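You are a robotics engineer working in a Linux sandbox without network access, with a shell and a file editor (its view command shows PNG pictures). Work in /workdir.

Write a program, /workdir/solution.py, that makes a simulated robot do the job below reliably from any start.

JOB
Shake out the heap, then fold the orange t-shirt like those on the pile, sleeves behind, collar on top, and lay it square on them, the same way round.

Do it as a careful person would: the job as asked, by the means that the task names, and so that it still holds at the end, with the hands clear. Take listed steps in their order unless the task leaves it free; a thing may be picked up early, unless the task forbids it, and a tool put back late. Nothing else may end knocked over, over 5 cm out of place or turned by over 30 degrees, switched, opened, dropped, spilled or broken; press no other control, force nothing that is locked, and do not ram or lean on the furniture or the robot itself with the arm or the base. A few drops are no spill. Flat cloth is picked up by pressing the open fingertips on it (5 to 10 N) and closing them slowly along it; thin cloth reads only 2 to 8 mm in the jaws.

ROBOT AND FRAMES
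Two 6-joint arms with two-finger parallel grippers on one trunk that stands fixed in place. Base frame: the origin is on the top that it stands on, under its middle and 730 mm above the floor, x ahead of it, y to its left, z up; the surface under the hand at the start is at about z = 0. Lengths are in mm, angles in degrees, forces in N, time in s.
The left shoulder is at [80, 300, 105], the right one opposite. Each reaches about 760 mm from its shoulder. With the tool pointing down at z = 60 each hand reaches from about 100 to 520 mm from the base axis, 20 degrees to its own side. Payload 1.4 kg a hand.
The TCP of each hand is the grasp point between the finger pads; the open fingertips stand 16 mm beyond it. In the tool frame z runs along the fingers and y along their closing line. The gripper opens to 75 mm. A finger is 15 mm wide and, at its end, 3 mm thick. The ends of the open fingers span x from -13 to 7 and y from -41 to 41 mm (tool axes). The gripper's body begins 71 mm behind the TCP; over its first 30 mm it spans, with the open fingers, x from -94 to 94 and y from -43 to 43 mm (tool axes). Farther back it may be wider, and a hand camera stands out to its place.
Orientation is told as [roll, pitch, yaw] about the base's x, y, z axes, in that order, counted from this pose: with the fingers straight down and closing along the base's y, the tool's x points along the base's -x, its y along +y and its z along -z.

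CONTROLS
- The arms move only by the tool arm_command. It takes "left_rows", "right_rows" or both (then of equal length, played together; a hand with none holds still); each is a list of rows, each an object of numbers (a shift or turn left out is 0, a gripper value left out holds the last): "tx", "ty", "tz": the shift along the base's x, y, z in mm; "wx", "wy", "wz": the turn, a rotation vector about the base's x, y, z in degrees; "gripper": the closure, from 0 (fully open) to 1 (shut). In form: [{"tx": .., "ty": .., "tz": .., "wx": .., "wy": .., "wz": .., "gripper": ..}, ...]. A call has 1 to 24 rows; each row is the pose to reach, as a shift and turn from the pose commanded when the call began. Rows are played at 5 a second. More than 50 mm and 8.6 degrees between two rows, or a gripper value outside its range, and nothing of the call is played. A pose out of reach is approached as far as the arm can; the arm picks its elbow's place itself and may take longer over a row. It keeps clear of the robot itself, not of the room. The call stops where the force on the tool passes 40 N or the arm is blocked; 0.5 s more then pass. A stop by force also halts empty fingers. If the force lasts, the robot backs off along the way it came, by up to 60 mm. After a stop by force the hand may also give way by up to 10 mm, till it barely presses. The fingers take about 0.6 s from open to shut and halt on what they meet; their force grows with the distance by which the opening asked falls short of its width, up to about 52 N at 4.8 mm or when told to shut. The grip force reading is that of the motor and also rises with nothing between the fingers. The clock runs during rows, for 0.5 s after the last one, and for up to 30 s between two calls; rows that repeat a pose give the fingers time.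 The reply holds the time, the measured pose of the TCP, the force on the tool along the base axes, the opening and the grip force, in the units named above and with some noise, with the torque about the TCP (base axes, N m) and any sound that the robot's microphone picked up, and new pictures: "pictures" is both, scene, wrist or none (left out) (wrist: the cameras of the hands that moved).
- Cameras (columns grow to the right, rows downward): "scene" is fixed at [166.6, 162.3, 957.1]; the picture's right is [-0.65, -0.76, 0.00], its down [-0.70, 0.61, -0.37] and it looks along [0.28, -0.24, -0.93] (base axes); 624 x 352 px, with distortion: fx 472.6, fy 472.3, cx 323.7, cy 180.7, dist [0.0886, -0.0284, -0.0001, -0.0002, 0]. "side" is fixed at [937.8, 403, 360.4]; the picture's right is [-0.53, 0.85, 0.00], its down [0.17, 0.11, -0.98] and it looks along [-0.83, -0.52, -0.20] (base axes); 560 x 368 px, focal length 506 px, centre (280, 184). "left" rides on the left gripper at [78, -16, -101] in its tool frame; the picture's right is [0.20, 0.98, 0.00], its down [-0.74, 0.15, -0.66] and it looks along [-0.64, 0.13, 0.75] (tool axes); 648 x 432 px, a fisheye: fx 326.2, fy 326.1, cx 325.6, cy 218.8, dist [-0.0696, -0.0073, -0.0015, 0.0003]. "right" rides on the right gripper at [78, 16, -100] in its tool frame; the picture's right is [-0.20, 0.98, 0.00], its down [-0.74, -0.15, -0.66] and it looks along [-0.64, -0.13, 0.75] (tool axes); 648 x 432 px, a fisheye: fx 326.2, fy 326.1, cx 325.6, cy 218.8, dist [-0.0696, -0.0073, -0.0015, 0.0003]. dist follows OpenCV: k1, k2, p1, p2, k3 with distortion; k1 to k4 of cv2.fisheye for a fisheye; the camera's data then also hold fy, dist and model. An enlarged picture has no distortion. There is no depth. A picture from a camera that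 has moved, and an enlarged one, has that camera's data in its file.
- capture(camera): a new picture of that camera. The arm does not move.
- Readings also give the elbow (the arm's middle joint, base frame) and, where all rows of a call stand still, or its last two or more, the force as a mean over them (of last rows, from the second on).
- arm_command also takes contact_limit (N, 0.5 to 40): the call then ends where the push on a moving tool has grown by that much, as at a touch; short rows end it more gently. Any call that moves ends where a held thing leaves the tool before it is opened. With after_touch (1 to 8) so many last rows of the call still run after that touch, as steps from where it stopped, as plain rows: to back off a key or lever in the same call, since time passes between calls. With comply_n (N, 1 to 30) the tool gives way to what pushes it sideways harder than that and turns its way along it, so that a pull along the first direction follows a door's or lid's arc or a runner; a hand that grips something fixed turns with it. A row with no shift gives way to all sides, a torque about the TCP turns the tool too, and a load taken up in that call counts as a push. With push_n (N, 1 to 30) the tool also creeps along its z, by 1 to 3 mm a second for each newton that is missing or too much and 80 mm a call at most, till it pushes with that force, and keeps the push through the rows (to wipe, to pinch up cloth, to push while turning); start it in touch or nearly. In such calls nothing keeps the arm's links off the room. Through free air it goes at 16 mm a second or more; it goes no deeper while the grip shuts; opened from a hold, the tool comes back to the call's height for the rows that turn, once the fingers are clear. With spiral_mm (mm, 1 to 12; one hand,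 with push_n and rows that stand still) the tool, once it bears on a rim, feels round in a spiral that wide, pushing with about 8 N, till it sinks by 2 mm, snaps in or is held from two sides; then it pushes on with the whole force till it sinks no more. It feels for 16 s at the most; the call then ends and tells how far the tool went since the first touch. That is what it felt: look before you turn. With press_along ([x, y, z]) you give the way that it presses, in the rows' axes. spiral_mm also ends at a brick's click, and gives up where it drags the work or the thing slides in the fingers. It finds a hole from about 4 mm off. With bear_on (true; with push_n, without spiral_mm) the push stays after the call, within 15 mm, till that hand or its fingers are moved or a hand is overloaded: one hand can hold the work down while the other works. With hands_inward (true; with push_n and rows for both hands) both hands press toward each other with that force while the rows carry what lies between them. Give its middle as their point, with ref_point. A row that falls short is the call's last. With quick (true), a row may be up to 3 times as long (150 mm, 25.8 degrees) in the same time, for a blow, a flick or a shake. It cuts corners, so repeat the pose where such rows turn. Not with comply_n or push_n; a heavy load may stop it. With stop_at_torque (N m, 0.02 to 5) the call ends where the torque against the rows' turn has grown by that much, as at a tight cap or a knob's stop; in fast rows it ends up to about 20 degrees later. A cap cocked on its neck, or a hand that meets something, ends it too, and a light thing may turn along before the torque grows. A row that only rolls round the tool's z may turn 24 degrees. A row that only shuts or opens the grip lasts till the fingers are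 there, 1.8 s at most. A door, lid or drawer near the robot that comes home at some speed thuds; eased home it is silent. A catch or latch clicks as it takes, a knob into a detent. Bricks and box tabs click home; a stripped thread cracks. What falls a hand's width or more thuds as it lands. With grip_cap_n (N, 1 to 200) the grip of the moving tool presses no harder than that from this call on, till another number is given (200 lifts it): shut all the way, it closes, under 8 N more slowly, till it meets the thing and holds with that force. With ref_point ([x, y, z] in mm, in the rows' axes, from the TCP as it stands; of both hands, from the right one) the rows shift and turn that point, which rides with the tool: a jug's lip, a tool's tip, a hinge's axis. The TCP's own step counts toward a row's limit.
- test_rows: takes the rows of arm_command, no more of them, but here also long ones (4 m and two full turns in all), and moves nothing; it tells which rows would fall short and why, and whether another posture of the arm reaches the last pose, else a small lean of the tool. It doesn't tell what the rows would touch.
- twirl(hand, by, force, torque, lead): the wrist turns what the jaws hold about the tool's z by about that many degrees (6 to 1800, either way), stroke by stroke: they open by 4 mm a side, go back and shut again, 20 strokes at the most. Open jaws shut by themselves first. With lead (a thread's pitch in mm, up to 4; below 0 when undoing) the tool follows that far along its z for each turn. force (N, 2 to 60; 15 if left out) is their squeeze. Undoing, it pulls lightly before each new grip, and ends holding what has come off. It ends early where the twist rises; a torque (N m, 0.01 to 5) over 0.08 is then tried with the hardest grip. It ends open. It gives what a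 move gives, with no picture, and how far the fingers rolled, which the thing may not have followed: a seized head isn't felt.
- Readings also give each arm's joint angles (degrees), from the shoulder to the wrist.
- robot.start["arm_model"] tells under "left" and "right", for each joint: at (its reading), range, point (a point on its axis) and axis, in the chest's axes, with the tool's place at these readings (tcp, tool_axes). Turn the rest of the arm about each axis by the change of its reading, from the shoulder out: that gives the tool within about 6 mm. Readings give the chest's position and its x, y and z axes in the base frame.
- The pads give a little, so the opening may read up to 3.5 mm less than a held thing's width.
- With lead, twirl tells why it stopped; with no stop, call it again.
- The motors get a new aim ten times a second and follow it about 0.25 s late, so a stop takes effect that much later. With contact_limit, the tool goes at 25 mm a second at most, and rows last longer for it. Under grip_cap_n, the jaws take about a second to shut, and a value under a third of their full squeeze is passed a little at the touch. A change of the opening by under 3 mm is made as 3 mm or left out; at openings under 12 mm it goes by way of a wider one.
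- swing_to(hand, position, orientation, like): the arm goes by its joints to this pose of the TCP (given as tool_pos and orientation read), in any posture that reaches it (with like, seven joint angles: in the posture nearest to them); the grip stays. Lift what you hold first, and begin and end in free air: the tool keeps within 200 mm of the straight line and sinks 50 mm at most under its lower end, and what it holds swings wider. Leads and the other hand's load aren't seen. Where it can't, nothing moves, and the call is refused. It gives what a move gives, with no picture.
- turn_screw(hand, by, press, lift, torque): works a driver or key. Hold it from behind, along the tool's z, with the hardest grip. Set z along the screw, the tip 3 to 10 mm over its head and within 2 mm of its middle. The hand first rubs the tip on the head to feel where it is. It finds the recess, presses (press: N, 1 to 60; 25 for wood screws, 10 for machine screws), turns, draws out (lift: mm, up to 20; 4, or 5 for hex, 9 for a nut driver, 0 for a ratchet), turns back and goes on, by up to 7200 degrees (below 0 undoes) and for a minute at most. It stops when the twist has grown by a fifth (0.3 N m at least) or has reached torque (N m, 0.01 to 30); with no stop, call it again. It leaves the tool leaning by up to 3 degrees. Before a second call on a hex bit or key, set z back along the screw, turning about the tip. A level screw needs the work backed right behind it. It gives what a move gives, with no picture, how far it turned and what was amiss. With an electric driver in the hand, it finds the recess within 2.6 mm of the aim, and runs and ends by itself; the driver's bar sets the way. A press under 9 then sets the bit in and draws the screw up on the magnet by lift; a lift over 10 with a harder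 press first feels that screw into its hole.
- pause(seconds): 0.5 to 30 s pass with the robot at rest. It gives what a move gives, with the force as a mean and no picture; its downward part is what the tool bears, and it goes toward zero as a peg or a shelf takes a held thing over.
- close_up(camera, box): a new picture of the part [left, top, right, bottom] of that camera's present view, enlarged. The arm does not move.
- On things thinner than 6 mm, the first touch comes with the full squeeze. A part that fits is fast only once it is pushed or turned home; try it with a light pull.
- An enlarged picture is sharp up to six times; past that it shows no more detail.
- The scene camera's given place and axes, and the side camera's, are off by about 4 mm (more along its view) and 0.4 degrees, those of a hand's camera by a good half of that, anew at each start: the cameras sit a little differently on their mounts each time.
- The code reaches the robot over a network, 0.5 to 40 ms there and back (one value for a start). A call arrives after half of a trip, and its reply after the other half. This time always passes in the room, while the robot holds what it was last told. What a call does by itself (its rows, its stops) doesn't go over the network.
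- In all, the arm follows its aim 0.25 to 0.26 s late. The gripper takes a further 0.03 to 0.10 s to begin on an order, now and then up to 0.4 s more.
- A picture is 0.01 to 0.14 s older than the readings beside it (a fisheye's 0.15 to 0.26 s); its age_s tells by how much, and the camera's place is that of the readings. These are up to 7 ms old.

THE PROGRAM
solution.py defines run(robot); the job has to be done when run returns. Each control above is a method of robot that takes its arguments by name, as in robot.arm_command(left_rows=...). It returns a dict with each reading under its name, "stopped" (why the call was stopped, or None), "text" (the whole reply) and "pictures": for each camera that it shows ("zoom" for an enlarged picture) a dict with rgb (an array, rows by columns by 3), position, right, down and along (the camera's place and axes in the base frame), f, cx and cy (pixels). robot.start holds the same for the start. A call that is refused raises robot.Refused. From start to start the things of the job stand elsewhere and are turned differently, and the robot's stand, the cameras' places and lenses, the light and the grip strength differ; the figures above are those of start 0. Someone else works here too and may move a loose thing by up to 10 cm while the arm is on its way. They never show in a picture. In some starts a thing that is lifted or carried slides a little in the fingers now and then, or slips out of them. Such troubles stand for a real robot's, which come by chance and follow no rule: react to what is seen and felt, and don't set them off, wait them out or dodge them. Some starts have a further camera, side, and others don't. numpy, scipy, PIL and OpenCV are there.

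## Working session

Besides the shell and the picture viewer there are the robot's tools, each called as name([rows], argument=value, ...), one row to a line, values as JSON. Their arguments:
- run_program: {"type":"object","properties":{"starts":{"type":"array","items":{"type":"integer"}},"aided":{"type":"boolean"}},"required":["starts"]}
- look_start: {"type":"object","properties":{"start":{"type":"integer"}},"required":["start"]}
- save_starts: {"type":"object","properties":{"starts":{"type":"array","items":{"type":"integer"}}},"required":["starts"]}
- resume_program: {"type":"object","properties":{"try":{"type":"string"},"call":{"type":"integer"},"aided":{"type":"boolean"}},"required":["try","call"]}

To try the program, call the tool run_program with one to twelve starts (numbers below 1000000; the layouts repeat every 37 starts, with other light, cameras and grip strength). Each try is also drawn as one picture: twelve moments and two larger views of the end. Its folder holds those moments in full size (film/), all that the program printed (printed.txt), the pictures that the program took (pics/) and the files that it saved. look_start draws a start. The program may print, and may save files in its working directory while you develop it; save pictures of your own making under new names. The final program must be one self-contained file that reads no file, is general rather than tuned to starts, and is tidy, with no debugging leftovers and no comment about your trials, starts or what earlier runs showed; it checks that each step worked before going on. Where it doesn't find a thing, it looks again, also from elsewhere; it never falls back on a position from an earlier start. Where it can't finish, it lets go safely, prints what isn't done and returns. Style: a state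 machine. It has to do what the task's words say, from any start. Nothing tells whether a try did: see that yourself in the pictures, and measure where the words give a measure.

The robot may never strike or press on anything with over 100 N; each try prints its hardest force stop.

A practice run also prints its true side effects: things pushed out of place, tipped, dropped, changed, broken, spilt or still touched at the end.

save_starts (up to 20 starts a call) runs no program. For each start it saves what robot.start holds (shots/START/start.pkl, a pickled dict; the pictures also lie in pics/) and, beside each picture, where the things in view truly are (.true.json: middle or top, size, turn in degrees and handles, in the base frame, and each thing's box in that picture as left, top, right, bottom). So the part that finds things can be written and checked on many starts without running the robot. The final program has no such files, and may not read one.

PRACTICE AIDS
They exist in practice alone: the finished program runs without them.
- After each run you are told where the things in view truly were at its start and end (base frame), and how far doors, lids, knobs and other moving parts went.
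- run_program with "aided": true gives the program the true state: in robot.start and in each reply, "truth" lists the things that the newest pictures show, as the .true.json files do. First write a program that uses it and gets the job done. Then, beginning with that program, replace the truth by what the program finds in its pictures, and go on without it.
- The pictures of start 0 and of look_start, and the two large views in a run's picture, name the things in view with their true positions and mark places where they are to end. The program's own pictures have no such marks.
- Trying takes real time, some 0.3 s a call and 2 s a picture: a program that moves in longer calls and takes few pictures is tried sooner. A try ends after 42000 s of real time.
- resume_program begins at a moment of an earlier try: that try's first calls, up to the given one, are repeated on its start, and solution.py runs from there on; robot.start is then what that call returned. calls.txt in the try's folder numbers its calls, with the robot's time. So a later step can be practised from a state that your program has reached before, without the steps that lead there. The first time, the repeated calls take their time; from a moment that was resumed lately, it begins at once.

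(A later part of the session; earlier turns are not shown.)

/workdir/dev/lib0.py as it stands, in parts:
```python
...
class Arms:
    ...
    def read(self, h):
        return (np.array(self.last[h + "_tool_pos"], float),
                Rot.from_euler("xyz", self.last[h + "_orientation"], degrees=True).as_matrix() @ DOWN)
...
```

run_program(starts=[312,313,314,315,316,317,318,319,320,321,322,323], aided=false)

```text
start 312: the program ran to its end; ended at 470 s after 275 calls; force stops 0; side effects: none; picture: runs/099_start312/film.png
truly, at the start (base frame, mm): orange t-shirt middle [306.0, -208.0, 32.0], its own corners (two of the hem, then the upper outer ends) [[320.0, -166.0, 2.0], [320.0, -229.0, 1.0], [318.0, -307.0, 1.0], [245.0, -181.0, 1.0]], the middle of its top edge [319.0, -240.0, 51.0], 19% lying open; folded blue t-shirt middle [345.0, 210.0, 39.0], turned 80.0 degrees; folded white t-shirt middle [348.0, 224.0, 18.0], turned 78.0 degrees; linen board middle [347.0, 214.0, 4.0], turned 79.0 degrees; filter spares board middle [324.0, -368.0, -191.0], turned 88.0 degrees; cross divider middle [385.0, -77.0, -159.0], turned 88.0 degrees; grooved mould side middle [245.0, -483.0, -167.0], turned 178.0 degrees; grooved mould side middle [243.0, -538.0, -167.0], turned 178.0 degrees; mould divider board middle [262.0, -22.0, -189.0], turned 88.0 degrees
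truly, at the end (base frame, mm): orange t-shirt middle [368.0, 212.0, 64.0], its own corners (two of the hem, then the upper outer ends) [[285.0, 209.0, 63.0], [283.0, 230.0, 53.0], [384.0, 209.0, 63.0], [384.0, 246.0, 59.0]], the middle of its top edge [264.0, 234.0, 61.0], 26% lying open; small wash basket middle [36.0, -578.0, 33.0], turned 83.0 degrees; folded blue t-shirt middle [345.0, 210.0, 39.0], turned 80.0 degrees
The shirt's edges lie -13, 2, -10, -0 mm beyond the pile's and its collar 0 mm aside; its worst flaw is 114% of what is allowed.
The shirt's edges lie 3, 13, -12, -6 mm beyond the pile's and its collar -4 mm aside; its worst flaw is 77% of what is allowed.

start 313: the program ran to its end; ended at 386 s after 233 calls; force stops 0; side effects: none; picture: runs/099_start313/film.png
truly, at the start (base frame, mm): orange t-shirt middle [201.0, -147.0, 31.0], its own corners (two of the hem, then the upper outer ends) [[267.0, -138.0, 2.0], [212.0, -148.0, 2.0], [157.0, -56.0, 1.0], [264.0, -216.0, 1.0]], the middle of its top edge [97.0, -148.0, 2.0], 21% lying open; small wash basket middle [420.0, 282.0, 33.0], turned -89.0 degrees; folded blue t-shirt middle [200.0, -555.0, 39.0], turned -91.0 degrees; folded white t-shirt middle [198.0, -569.0, 18.0], turned -94.0 degrees; linen board middle [198.0, -560.0, 4.0], turned -93.0 degrees
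truly, at the end (base frame, mm): orange t-shirt middle [182.0, -562.0, 68.0], its own corners (two of the hem, then the upper outer ends) [[235.0, -578.0, 55.0], [233.0, -594.0, 51.0], [211.0, -515.0, 77.0], [162.0, -549.0, 61.0]], the middle of its top edge [294.0, -561.0, 51.0], 25% lying open; folded blue t-shirt middle [200.0, -555.0, 39.0], turned -91.0 degrees; folded white t-shirt middle [198.0, -570.0, 18.0], turned -94.0 degrees; linen board middle [198.0, -560.0, 4.0], turned -93.0 degrees
The shirt's edges lie -12, -14, -8, 14 mm beyond the pile's and its collar -4 mm aside; its worst flaw is 111% of what is allowed.
The shirt's edges lie -14, 11, 1, 3 mm beyond the pile's and its collar 2 mm aside; its worst flaw is 78% of what is allowed.

start 314: the program ran to its end; ended at 1418 s after 785 calls; force stops 0; side effects: none; picture: runs/099_start314/film.png
truly, at the start (base frame, mm): orange t-shirt middle [285.0, -219.0, 32.0], its own corners (two of the hem, then the upper outer ends) [[269.0, -261.0, 2.0], [271.0, -199.0, 1.0], [274.0, -120.0, 1.0], [344.0, -248.0, 1.0]], the middle of its top edge [272.0, -187.0, 51.0], 20% lying open; folded blue t-shirt middle [334.0, 204.0, 39.0], turned 99.0 degrees; folded white t-shirt middle [332.0, 206.0, 18.0], turned 97.0 degrees; linen board middle [335.0, 209.0, 4.0], turned 98.0 degrees
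truly, at the end (base frame, mm): orange t-shirt middle [357.0, 205.0, 64.0], its own corners (two of the hem, then the upper outer ends) [[256.0, 159.0, 66.0], [250.0, 197.0, 55.0], [341.0, 189.0, 67.0], [368.0, 243.0, 59.0]], the middle of its top edge [264.0, 181.0, 65.0], 26% lying open; small wash basket middle [45.0, -571.0, 33.0], turned 99.0 degrees; folded blue t-shirt middle [337.0, 199.0, 39.0], turned 103.0 degrees
The shirt's edges lie 5, 6, -15, 16 mm beyond the pile's and its collar 7 mm aside; its worst flaw is 123% of what is allowed.
The shirt's edges lie -7, -14, 2, 28 mm beyond the pile's and its collar 1 mm aside; its worst flaw is 129% of what is allowed.
The shirt's edges lie 12, -3, -8, 19 mm beyond the pile's and its collar -3 mm aside; its worst flaw is 137% of what is allowed.
The shirt's edges lie 10, 13, -9, 18 mm beyond the pile's and its collar -4 mm aside; its worst flaw is 130% of what is allowed.
The shirt's edges lie 22, 14, -22, 16 mm beyond the pile's and its collar -6 mm aside; its worst flaw is 174% of what is allowed.
Starting over, because the shirt does not lie neatly on the pile.
Looking again, because a hand is empty.
Looking again, because a hand is empty.
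The shirt's edges lie 8, 7, -2, 5 mm beyond the pile's and its collar 11 mm aside; its worst flaw is 320% of what is allowed.
The shirt's edges lie 18, 10, -8, 6 mm beyond the pile's and its collar 8 mm aside; its worst flaw is 347% of what is allowed.
The shirt's edges lie 18, 13, -10, 13 mm beyond the pile's and its collar -10 mm aside; its worst flaw is 309% of what is allowed.
The shirt's edges lie 24, 5, -8, 19 mm beyond the pile's and its collar -9 mm aside; its worst flaw is 251% of what is allowed.
The shirt's edges lie 21, 12, -9, 15 mm beyond the pile's and its collar -5 mm aside; its worst flaw is 189% of what is allowed.
Starting over, because the shirt does not lie neatly on the pile.
Looking again, because a hand is empty.
The shirt's edges lie -1, -2, -18, 10 mm beyond the pile's and its collar 5 mm aside; its worst flaw is 98% of what is allowed.

start 315: the program ran to its end; ended at 327 s after 209 calls; force stops 0; side effects: none; picture: runs/099_start315/film.png
truly, at the start (base frame, mm): orange t-shirt middle [412.0, -164.0, 31.0], its own corners (two of the hem, then the upper outer ends) [[479.0, -160.0, 2.0], [424.0, -166.0, 2.0], [375.0, -71.0, 1.0], [470.0, -238.0, 1.0]], the middle of its top edge [309.0, -158.0, 2.0], 21% lying open; folded blue t-shirt middle [460.0, 240.0, 39.0], turned 86.0 degrees; folded white t-shirt middle [462.0, 255.0, 18.0], turned 83.0 degrees; linen board middle [461.0, 245.0, 4.0], turned 85.0 degrees; small wash basket middle [143.0, -575.0, 33.0], turned 90.0 degrees
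truly, at the end (base frame, mm): orange t-shirt middle [473.0, 246.0, 64.0], its own corners (two of the hem, then the upper outer ends) [[391.0, 262.0, 53.0], [409.0, 238.0, 55.0], [444.0, 225.0, 65.0], [470.0, 186.0, 63.0]], the middle of its top edge [355.0, 245.0, 51.0], 27% lying open; small wash basket middle [143.0, -575.0, 33.0], turned 90.0 degrees
The shirt's edges lie -2, 7, 5, -2 mm beyond the pile's and its collar -4 mm aside; its worst flaw is 69% of what is allowed.

start 316: the program ran to its end; ended at 599 s after 325 calls; force stops 0; side effects: none; picture: runs/099_start316/film.png
truly, at the start (base frame, mm): orange t-shirt middle [339.0, -226.0, 32.0], its own corners (two of the hem, then the upper outer ends) [[322.0, -268.0, 2.0], [325.0, -205.0, 1.0], [331.0, -127.0, 1.0], [397.0, -257.0, 1.0]], the middle of its top edge [327.0, -193.0, 51.0], 20% lying open; folded blue t-shirt middle [402.0, 173.0, 39.0], turned 96.0 degrees; folded white t-shirt middle [400.0, 176.0, 18.0], turned 93.0 degrees; linen board middle [403.0, 178.0, 4.0], turned 95.0 degrees; filter spares board middle [331.0, -371.0, -191.0], turned 85.0 degrees; cross divider middle [407.0, -82.0, -159.0], turned 85.0 degrees; mould divider board middle [287.0, -21.0, -189.0], turned 85.0 degrees; small wash basket middle [88.0, -587.0, 33.0], turned 84.0 degrees
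truly, at the end (base frame, mm): orange t-shirt middle [417.0, 162.0, 66.0], its own corners (two of the hem, then the upper outer ends) [[341.0, 150.0, 63.0], [337.0, 148.0, 53.0], [424.0, 134.0, 73.0], [425.0, 186.0, 65.0]], the middle of its top edge [316.0, 154.0, 53.0], 23% lying open; small wash basket middle [88.0, -587.0, 33.0], turned 84.0 degrees
The shirt's edges lie -3, -2, -12, -14 mm beyond the pile's and its collar 6 mm aside; its worst flaw is 153% of what is allowed.
The shirt's edges lie -12, -18, -4, 8 mm beyond the pile's and its collar 2 mm aside; its worst flaw is 84% of what is allowed.

start 317: the program ran to its end; ended at 527 s after 302 calls; force stops 0; side effects: none; picture: runs/099_start317/film.png
truly, at the start (base frame, mm): orange t-shirt middle [412.0, -255.0, 32.0], its own corners (two of the hem, then the upper outer ends) [[423.0, -212.0, 2.0], [427.0, -275.0, 1.0], [431.0, -353.0, 1.0], [350.0, -232.0, 1.0]], the middle of its top edge [427.0, -286.0, 51.0], 19% lying open; folded blue t-shirt middle [442.0, 193.0, 39.0], turned 97.0 degrees; folded white t-shirt middle [440.0, 198.0, 18.0], turned 95.0 degrees; linen board middle [442.0, 198.0, 4.0], turned 96.0 degrees; small wash basket middle [178.0, -675.0, 33.0], turned 94.0 degrees
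truly, at the end (base frame, mm): orange t-shirt middle [458.0, 198.0, 65.0], its own corners (two of the hem, then the upper outer ends) [[401.0, 165.0, 53.0], [438.0, 195.0, 61.0], [448.0, 176.0, 68.0], [454.0, 224.0, 66.0]], the middle of its top edge [341.0, 172.0, 51.0], 27% lying open; small wash basket middle [178.0, -675.0, 33.0], turned 94.0 degrees
Looking again, because a hand has not caught all layers.
The shirt's edges lie -5, 2, 8, 7 mm beyond the pile's and its collar 3 mm aside; its worst flaw is 73% of what is allowed.

start 318: the program ran to its end; ended at 3406 s after 1745 calls; force stops 0; side effects: none; picture: runs/099_start318/film.png
truly, at the start (base frame, mm): orange t-shirt middle [323.0, -270.0, 32.0], its own corners (two of the hem, then the upper outer ends) [[337.0, -228.0, 2.0], [337.0, -291.0, 1.0], [334.0, -369.0, 1.0], [263.0, -242.0, 1.0]], the middle of its top edge [336.0, -302.0, 51.0], 19% lying open; folded blue t-shirt middle [405.0, 89.0, 39.0], turned 59.0 degrees; folded white t-shirt middle [412.0, 91.0, 18.0], turned 56.0 degrees; linen board middle [409.0, 93.0, 4.0], turned 57.0 degrees
truly, at the end (base frame, mm): orange t-shirt middle [419.0, 71.0, 66.0], its own corners (two of the hem, then the upper outer ends) [[414.0, 45.0, 69.0], [395.0, 113.0, 58.0], [382.0, 54.0, 66.0], [440.0, 18.0, 58.0]], the middle of its top edge [312.0, 138.0, 52.0], 27% lying open; small wash basket middle [85.0, -675.0, 33.0], turned 91.0 degrees
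Starting over, because the folded shirt (228 by 244 mm) is not like the others.
Looking again, because a hand has not caught all layers.
Looking again, because a hand has not caught all layers.
Starting over, because there is no way to the pile from here.
Starting over, because the folded shirt (178 by 180 mm) is not like the others.
Looking again, because a hand is empty.
Starting over, because the folded shirt (200 by 186 mm) is not like the others.
Looking again, because a hand is empty.
Starting over, because the folded shirt (176 by 172 mm) is not like the others.
Looking again, because a hand is empty.
Looking again, because a move ended early: stopped in row 21 (left hand): the arm was blocked (arm near the robot's body); the commanded pose is now the measured one.
Starting over, because the folded shirt (180 by 174 mm) is not like the others.
The shirt's edges lie -2, -7, 10, 15 mm beyond the pile's and its collar 8 mm aside; its worst flaw is 76% of what is allowed.

start 319: the program ran to its end; ended at 1330 s after 683 calls; force stops 0; side effects: none; picture: runs/099_start319/film.png
truly, at the start (base frame, mm): orange t-shirt middle [329.0, -284.0, 32.0], its own corners (two of the hem, then the upper outer ends) [[315.0, -326.0, 2.0], [315.0, -263.0, 1.0], [317.0, -185.0, 1.0], [390.0, -311.0, 1.0]], the middle of its top edge [316.0, -252.0, 51.0], 20% lying open; folded blue t-shirt middle [387.0, 140.0, 39.0], turned 99.0 degrees; folded white t-shirt middle [385.0, 142.0, 18.0], turned 96.0 degrees; linen board middle [387.0, 145.0, 4.0], turned 97.0 degrees
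truly, at the end (base frame, mm): orange t-shirt middle [398.0, 151.0, 65.0], its own corners (two of the hem, then the upper outer ends) [[309.0, 128.0, 56.0], [346.0, 162.0, 55.0], [391.0, 97.0, 74.0], [392.0, 188.0, 59.0]], the middle of its top edge [292.0, 128.0, 51.0], 25% lying open; small wash basket middle [95.0, -675.0, 33.0], turned 82.0 degrees
The shirt's edges lie -2, -21, -4, 10 mm beyond the pile's and its collar -1 mm aside; its worst flaw is 134% of what is allowed.
The shirt's edges lie -4, -1, -4, 3 mm beyond the pile's and its collar -5 mm aside; its worst flaw is 158% of what is allowed.
The shirt's edges lie 9, 4, -10, -2 mm beyond the pile's and its collar -4 mm aside; its worst flaw is 200% of what is allowed.
The shirt's edges lie 3, 2, -9, 2 mm beyond the pile's and its collar -7 mm aside; its worst flaw is 166% of what is allowed.
Starting over, because the shirt does not lie neatly on the pile.
Starting over, because the folded shirt (195 by 198 mm) is not like the others.
The shirt's edges lie -6, -13, -4, -5 mm beyond the pile's and its collar -1 mm aside; its worst flaw is 88% of what is allowed.
The shirt's edges lie -8, 10, -2, -18 mm beyond the pile's and its collar -0 mm aside; its worst flaw is 81% of what is allowed.

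start 320: the program ran to its end; ended at 338 s after 217 calls; force stops 0; side effects: none; picture: runs/099_start320/film.png
truly, at the start (base frame, mm): orange t-shirt middle [389.0, -177.0, 31.0], its own corners (two of the hem, then the upper outer ends) [[456.0, -179.0, 2.0], [400.0, -180.0, 2.0], [360.0, -80.0, 1.0], [440.0, -256.0, 1.0]], the middle of its top edge [287.0, -161.0, 2.0], 21% lying open; folded blue t-shirt middle [461.0, 231.0, 39.0], turned 102.0 degrees; folded white t-shirt middle [459.0, 233.0, 18.0], turned 99.0 degrees; linen board middle [462.0, 236.0, 4.0], turned 101.0 degrees; clogged disc pack middle [394.0, -319.0, -181.0], turned 87.0 degrees; filter spares board middle [394.0, -319.0, -191.0], turned 87.0 degrees; grooved mould side middle [313.0, -433.0, -167.0], turned 177.0 degrees; grooved mould side middle [311.0, -488.0, -167.0], turned 177.0 degrees; cross divider middle [457.0, -28.0, -159.0], turned 87.0 degrees; mould timber board middle [308.0, -539.0, -192.0], turned 87.0 degrees; small wash basket middle [70.0, -555.0, 33.0], turned 87.0 degrees; clamp batten middle [306.0, -580.0, -186.0], turned 177.0 degrees
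truly, at the end (base frame, mm): orange t-shirt middle [474.0, 234.0, 65.0], its own corners (two of the hem, then the upper outer ends) [[401.0, 246.0, 66.0], [405.0, 236.0, 52.0], [454.0, 182.0, 66.0], [468.0, 259.0, 66.0]], the middle of its top edge [361.0, 215.0, 51.0], 26% lying open; small wash basket middle [70.0, -555.0, 33.0], turned 87.0 degrees
The shirt's edges lie 1, 3, 2, -1 mm beyond the pile's and its collar 8 mm aside; its worst flaw is 97% of what is allowed.
The shirt's edges lie 0, -1, 9, 1 mm beyond the pile's and its collar 2 mm aside; its worst flaw is 81% of what is allowed.

start 321: the program ran to its end; ended at 814 s after 442 calls; force stops 0; side effects: none; picture: runs/099_start321/film.png
truly, at the start (base frame, mm): orange t-shirt middle [205.0, 390.0, 32.0], its own corners (two of the hem, then the upper outer ends) [[163.0, 374.0, 2.0], [211.0, 414.0, 1.0], [272.0, 464.0, 1.0], [223.0, 327.0, 1.0]], the middle of its top edge [220.0, 422.0, 51.0], 19% lying open; small wash basket middle [635.0, 477.0, 33.0], turned -143.0 degrees
truly, at the end (base frame, mm): orange t-shirt middle [-172.0, 200.0, 68.0], its own corners (two of the hem, then the upper outer ends) [[-134.0, 157.0, 60.0], [-152.0, 137.0, 63.0], [-128.0, 218.0, 82.0], [-127.0, 263.0, 51.0]], the middle of its top edge [-100.0, 124.0, 52.0], 24% lying open
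Looking again, because a hand is empty.
Looking again, because a hand is empty.
The shirt's edges lie -9, -5, -2, 20 mm beyond the pile's and its collar 7 mm aside; its worst flaw is 89% of what is allowed.
The shirt's edges lie 7, -8, -21, 25 mm beyond the pile's and its collar 0 mm aside; its worst flaw is 116% of what is allowed.
Looking again, because a move ended early: out of reach.
The shirt's edges lie -1, 15, -12, 16 mm beyond the pile's and its collar 18 mm aside; its worst flaw is 132% of what is allowed.
Starting over, because the shirt does not lie neatly on the pile.
The shirt's edges lie -0, 9, -9, 10 mm beyond the pile's and its collar 19 mm aside; its worst flaw is 120% of what is allowed.
The shirt's edges lie 12, 5, -19, 11 mm beyond the pile's and its collar 15 mm aside; its worst flaw is 87% of what is allowed.

start 322: the program ran to its end; ended at 435 s after 257 calls; force stops 0; side effects: none; picture: runs/099_start322/film.png
truly, at the start (base frame, mm): orange t-shirt middle [310.0, -177.0, 31.0], its own corners (two of the hem, then the upper outer ends) [[243.0, -183.0, 2.0], [299.0, -176.0, 2.0], [350.0, -270.0, 1.0], [251.0, -105.0, 1.0]], the middle of its top edge [414.0, -181.0, 2.0], 21% lying open; folded blue t-shirt middle [388.0, 196.0, 39.0], turned 96.0 degrees; folded white t-shirt middle [388.0, 203.0, 18.0], turned 94.0 degrees; linen board middle [389.0, 201.0, 4.0], turned 95.0 degrees; small wash basket middle [114.0, -587.0, 33.0], turned 94.0 degrees
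truly, at the end (base frame, mm): orange t-shirt middle [407.0, 190.0, 67.0], its own corners (two of the hem, then the upper outer ends) [[318.0, 176.0, 59.0], [362.0, 176.0, 63.0], [410.0, 158.0, 66.0], [406.0, 197.0, 56.0]], the middle of its top edge [298.0, 172.0, 51.0], 25% lying open; small wash basket middle [114.0, -587.0, 33.0], turned 94.0 degrees
Looking again, because a hand is empty.
The shirt's edges lie -4, -3, -0, -2 mm beyond the pile's and its collar 14 mm aside; its worst flaw is 97% of what is allowed.
The shirt's edges lie 0, -6, 3, 4 mm beyond the pile's and its collar 7 mm aside; its worst flaw is 87% of what is allowed.

start 323: the program ran to its end; ended at 1302 s after 704 calls; force stops 0; side effects: none; picture: runs/099_start323/film.png
truly, at the start (base frame, mm): orange t-shirt middle [367.0, -192.0, 31.0], its own corners (two of the hem, then the upper outer ends) [[434.0, -186.0, 2.0], [379.0, -193.0, 2.0], [328.0, -99.0, 1.0], [426.0, -265.0, 1.0]], the middle of its top edge [264.0, -187.0, 2.0], 21% lying open; folded blue t-shirt middle [391.0, 245.0, 39.0], turned 75.0 degrees; folded white t-shirt middle [396.0, 251.0, 18.0], turned 72.0 degrees; linen board middle [393.0, 249.0, 4.0], turned 73.0 degrees; clogged disc pack middle [387.0, -333.0, -181.0], turned 93.0 degrees; filter spares board middle [387.0, -333.0, -191.0], turned 93.0 degrees; grooved mould side middle [319.0, -454.0, -167.0], turned -177.0 degrees; grooved mould side middle [322.0, -509.0, -167.0], turned -177.0 degrees; cross divider middle [419.0, -37.0, -159.0], turned 93.0 degrees; small wash basket middle [107.0, -565.0, 33.0], turned 107.0 degrees; mould timber board middle [325.0, -561.0, -192.0], turned 93.0 degrees; clamp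 batten middle [328.0, -602.0, -186.0], turned -177.0 degrees
truly, at the end (base frame, mm): orange t-shirt middle [396.0, 248.0, 67.0], its own corners (two of the hem, then the upper outer ends) [[385.0, 208.0, 60.0], [379.0, 279.0, 70.0], [360.0, 221.0, 72.0], [425.0, 266.0, 67.0]], the middle of its top edge [293.0, 270.0, 52.0], 25% lying open; small wash basket middle [107.0, -565.0, 33.0], turned 107.0 degrees; folded blue t-shirt middle [390.0, 247.0, 39.0], turned 75.0 degrees; folded white t-shirt middle [395.0, 252.0, 18.0], turned 72.0 degrees
Looking again, because the pile is not in plain sight.
The shirt's edges lie -2, 14, 4, 14 mm beyond the pile's and its collar -9 mm aside; its worst flaw is 118% of what is allowed.
Starting over, because the shirt does not lie neatly on the pile.
The shirt's edges lie -12, 13, -1, 31 mm beyond the pile's and its collar 28 mm aside; its worst flaw is 191% of what is allowed.
The shirt's edges lie 7, 12, -8, 30 mm beyond the pile's and its collar 26 mm aside; its worst flaw is 182% of what is allowed.
The shirt's edges lie 5, 18, -1, 30 mm beyond the pile's and its collar 34 mm aside; its worst flaw is 211% of what is allowed.
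The shirt's edges lie 12, 27, -21, 28 mm beyond the pile's and its collar 35 mm aside; its worst flaw is 242% of what is allowed.
Starting over, because the shirt has come undone.
Looking again, because a hand is empty.
The shirt's edges lie -14, -6, 6, 6 mm beyond the pile's and its collar -11 mm aside; its worst flaw is 89% of what is allowed.
The shirt's edges lie -12, 7, 5, -12 mm beyond the pile's and its collar -8 mm aside; its worst flaw is 68% of what is allowed.
```

```bash
cd /workdir; cat dev/t61.py; echo ------; cat dev/t64.py; ls; ls -d */*099* 2>/dev/null | head -20
```

```text
import sys,glob,cv2,json,os,numpy as np
def pics(d): return sorted([f for f in glob.glob(d+'/pics/*.png') if f.endswith(('left.png','right.png'))],key=lambda f:int(os.path.basename(f).split('_')[0]))
def rect(f,c,half,n,z,rot=0.):
    J=json.load(open(f[:-3]+'json')); a=np.linspace(half,-half,n); U,V=np.meshgrid(a,a,indexing='ij'); co,si=np.cos(rot),np.sin(rot)
    P=np.stack([c[0]+co*U-si*V,c[1]+si*U+co*V,0*U+z],-1)-J['position']; Q=P@np.array([J['right'],J['down'],J['along']]).T
    r=np.hypot(Q[...,0],Q[...,1]); t=np.arctan2(r,Q[...,2]); k=J['dist']; td=t*(1+k[0]*t**2+k[1]*t**4+k[2]*t**6+k[3]*t**8)
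    return cv2.remap(cv2.imread(f),(J['f']*td*Q[...,0]/r+J['cx']).astype('f4'),(J['fy']*td*Q[...,1]/r+J['cy']).astype('f4'),cv2.INTER_CUBIC)
def blob(im):
    f=im.astype('f4')+4; m=((np.log(f[...,2]/f[...,1])>.45)&(f[...,2]>90)).astype('u1'); m=cv2.morphologyEx(m,cv2.MORPH_OPEN,np.ones((5,5)))
    n,l,s,c=cv2.connectedComponentsWithStats(m)
    if n<2: return 0,np.array([0.,0.])
    i=1+s[1:,4].argmax(); return s[i,4],c[i]
def sheet(ims,cols):
    while len(ims)%cols: ims.append(0*ims[0])
    cv2.imwrite('/workdir/dev/m.png',np.vstack([np.hstack(ims[i:i+cols]) for i in range(0,len(ims),cols)]))
if __name__=='__main__':
    PILES={300:(-116,261,92),301:(483,217,10),302:(125,-533,172),303:(372,154,0),304:(421,155,8),305:(343,277,0),307:(400,144,-2),308:(388,208,28),309:(473,203,-24),310:(412,163,20),311:(393,203,2)}
    ims=[]
    for s,(x,y,b) in PILES.items():
        fs=pics(f'/workdir/runs/{sys.argv[1]}_start{s}')[-4:]; b=np.radians(b)
        def score(f):
            J=json.load(open(f[:-3]+'json')); return np.hypot(J['position'][0]-x,J['position'][1]-y)+J['position'][2]+3000*(rect(f,(x,y),125,50,58,b).sum(-1)<130).mean()
        f=min(fs,key=score); p=rect(f,(x,y),175,400,58,b); cv2.putText(p,str(s),(4,18),0,.6,(0,0,0),2); ims.append(p)
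    sheet(ims,4)
------
exec(open('/workdir/dev/t61.py').read().split("if __name__")[0])
P={302:(125,-533,172),304:(421,155,8),311:(393,203,2)}
ims=[]
for s,(x,y,b) in P.items():
    for f in pics(f'/workdir/runs/097_start{s}')[-4:]: ims.append(rect(f,(x,y),175,320,68,np.radians(b)))
    im=cv2.imread(sorted(glob.glob(f'/workdir/runs/097_start{s}/film/*.png'))[-1]); a,c=blob(im); r=int(max(a,900)**.5*1.1)
    ims.append(cv2.resize(cv2.getRectSubPix(im,(2*r,2*r),tuple(c)),(320,320),interpolation=cv2.INTER_CUBIC))
sheet(ims,5)
dev
log.txt
pics
runs
shots
solution.py
start0
runs/099_start312
runs/099_start313
runs/099_start314
runs/099_start315
runs/099_start316
runs/099_start317
runs/099_start318
runs/099_start319
runs/099_start320
runs/099_start321
runs/099_start322
runs/099_start323
```

```bash
cd /workdir; sed -i 's/^    PILES=.*/    PILES={312:(345,210,-10),313:(200,-555,179),314:(337,199,13),315:(460,240,-4),316:(402,173,6),317:(442,193,7),318:(405,89,-31),319:(387,140,9),320:(461,231,12),321:(-152,180,148),322:(388,196,6),323:(390,247,-15)}/' dev/t61.py; timeout 60 python3 dev/t61.py 099; python3 -c "import ast;ast.parse(open('solution.py').read());print('ok')"; ls -l solution.py; grep -n "open(\|imwrite\|truth" solution.py | head
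```

```text
ok
-rw-r--r-- 1 agent agent 99643 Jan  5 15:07 solution.py
```

View /workdir/dev/m.png

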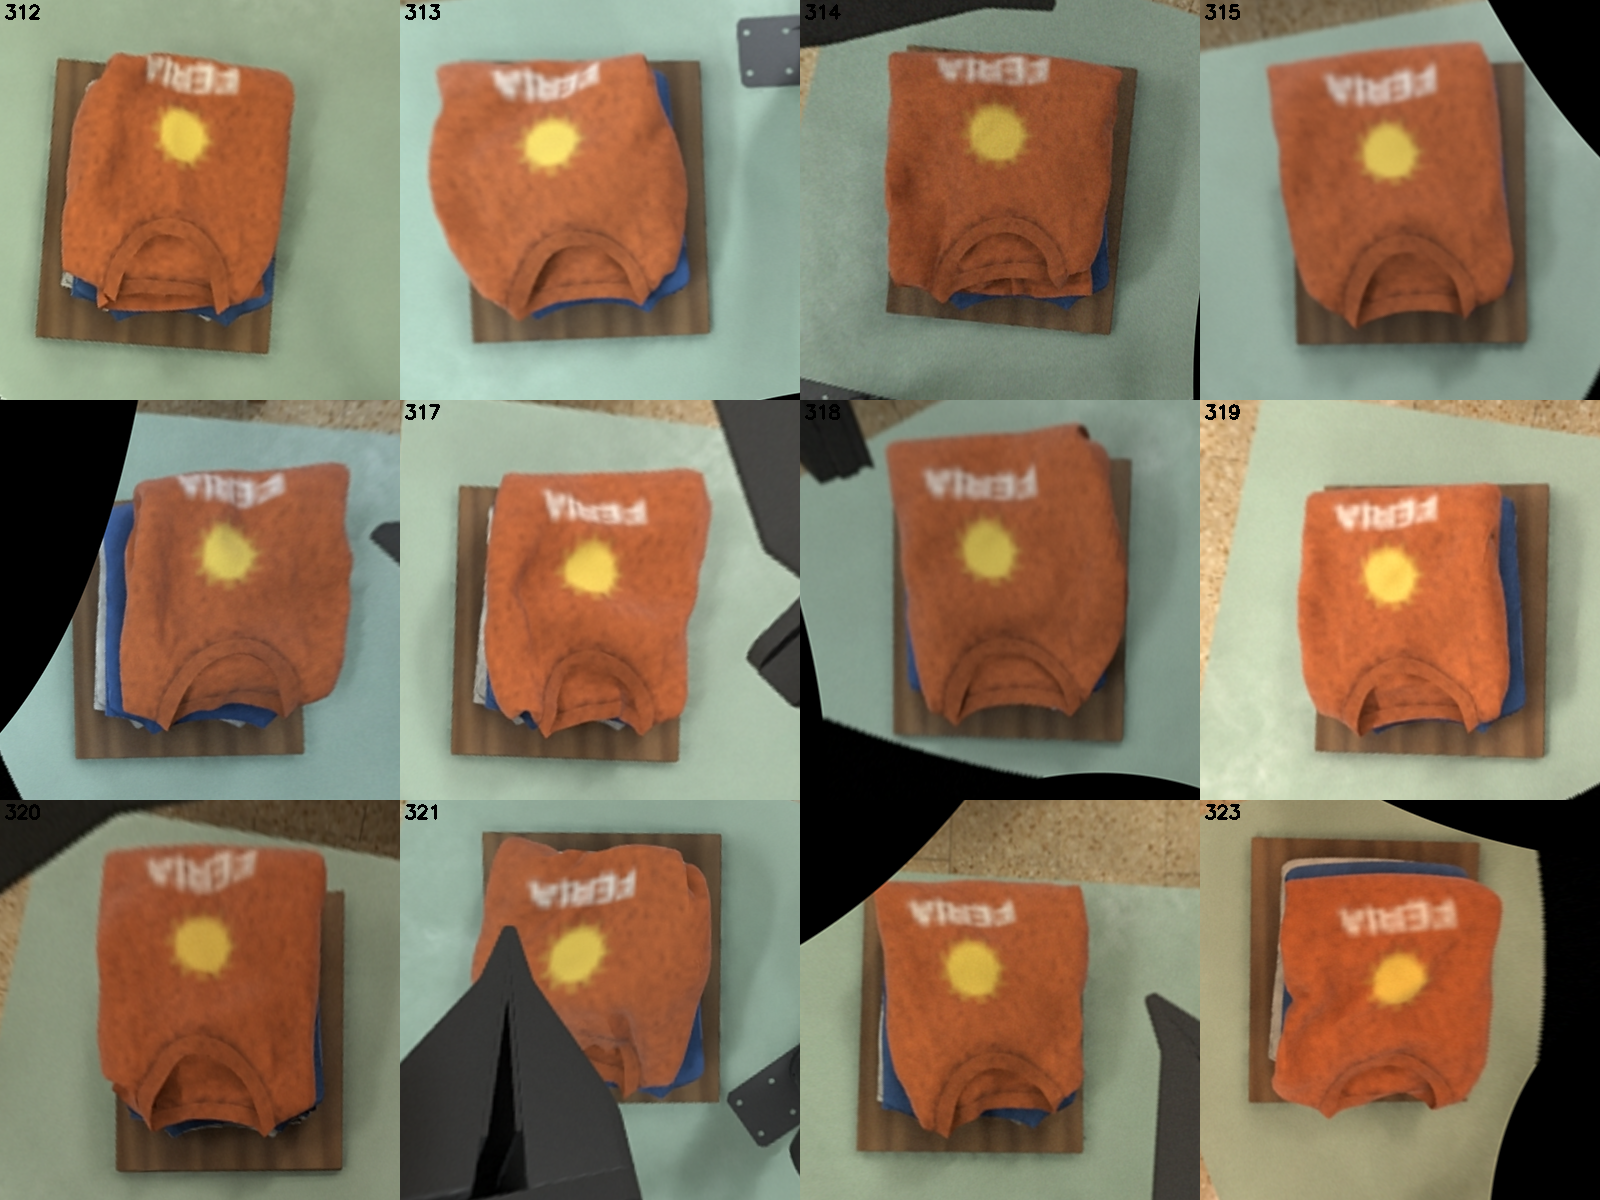

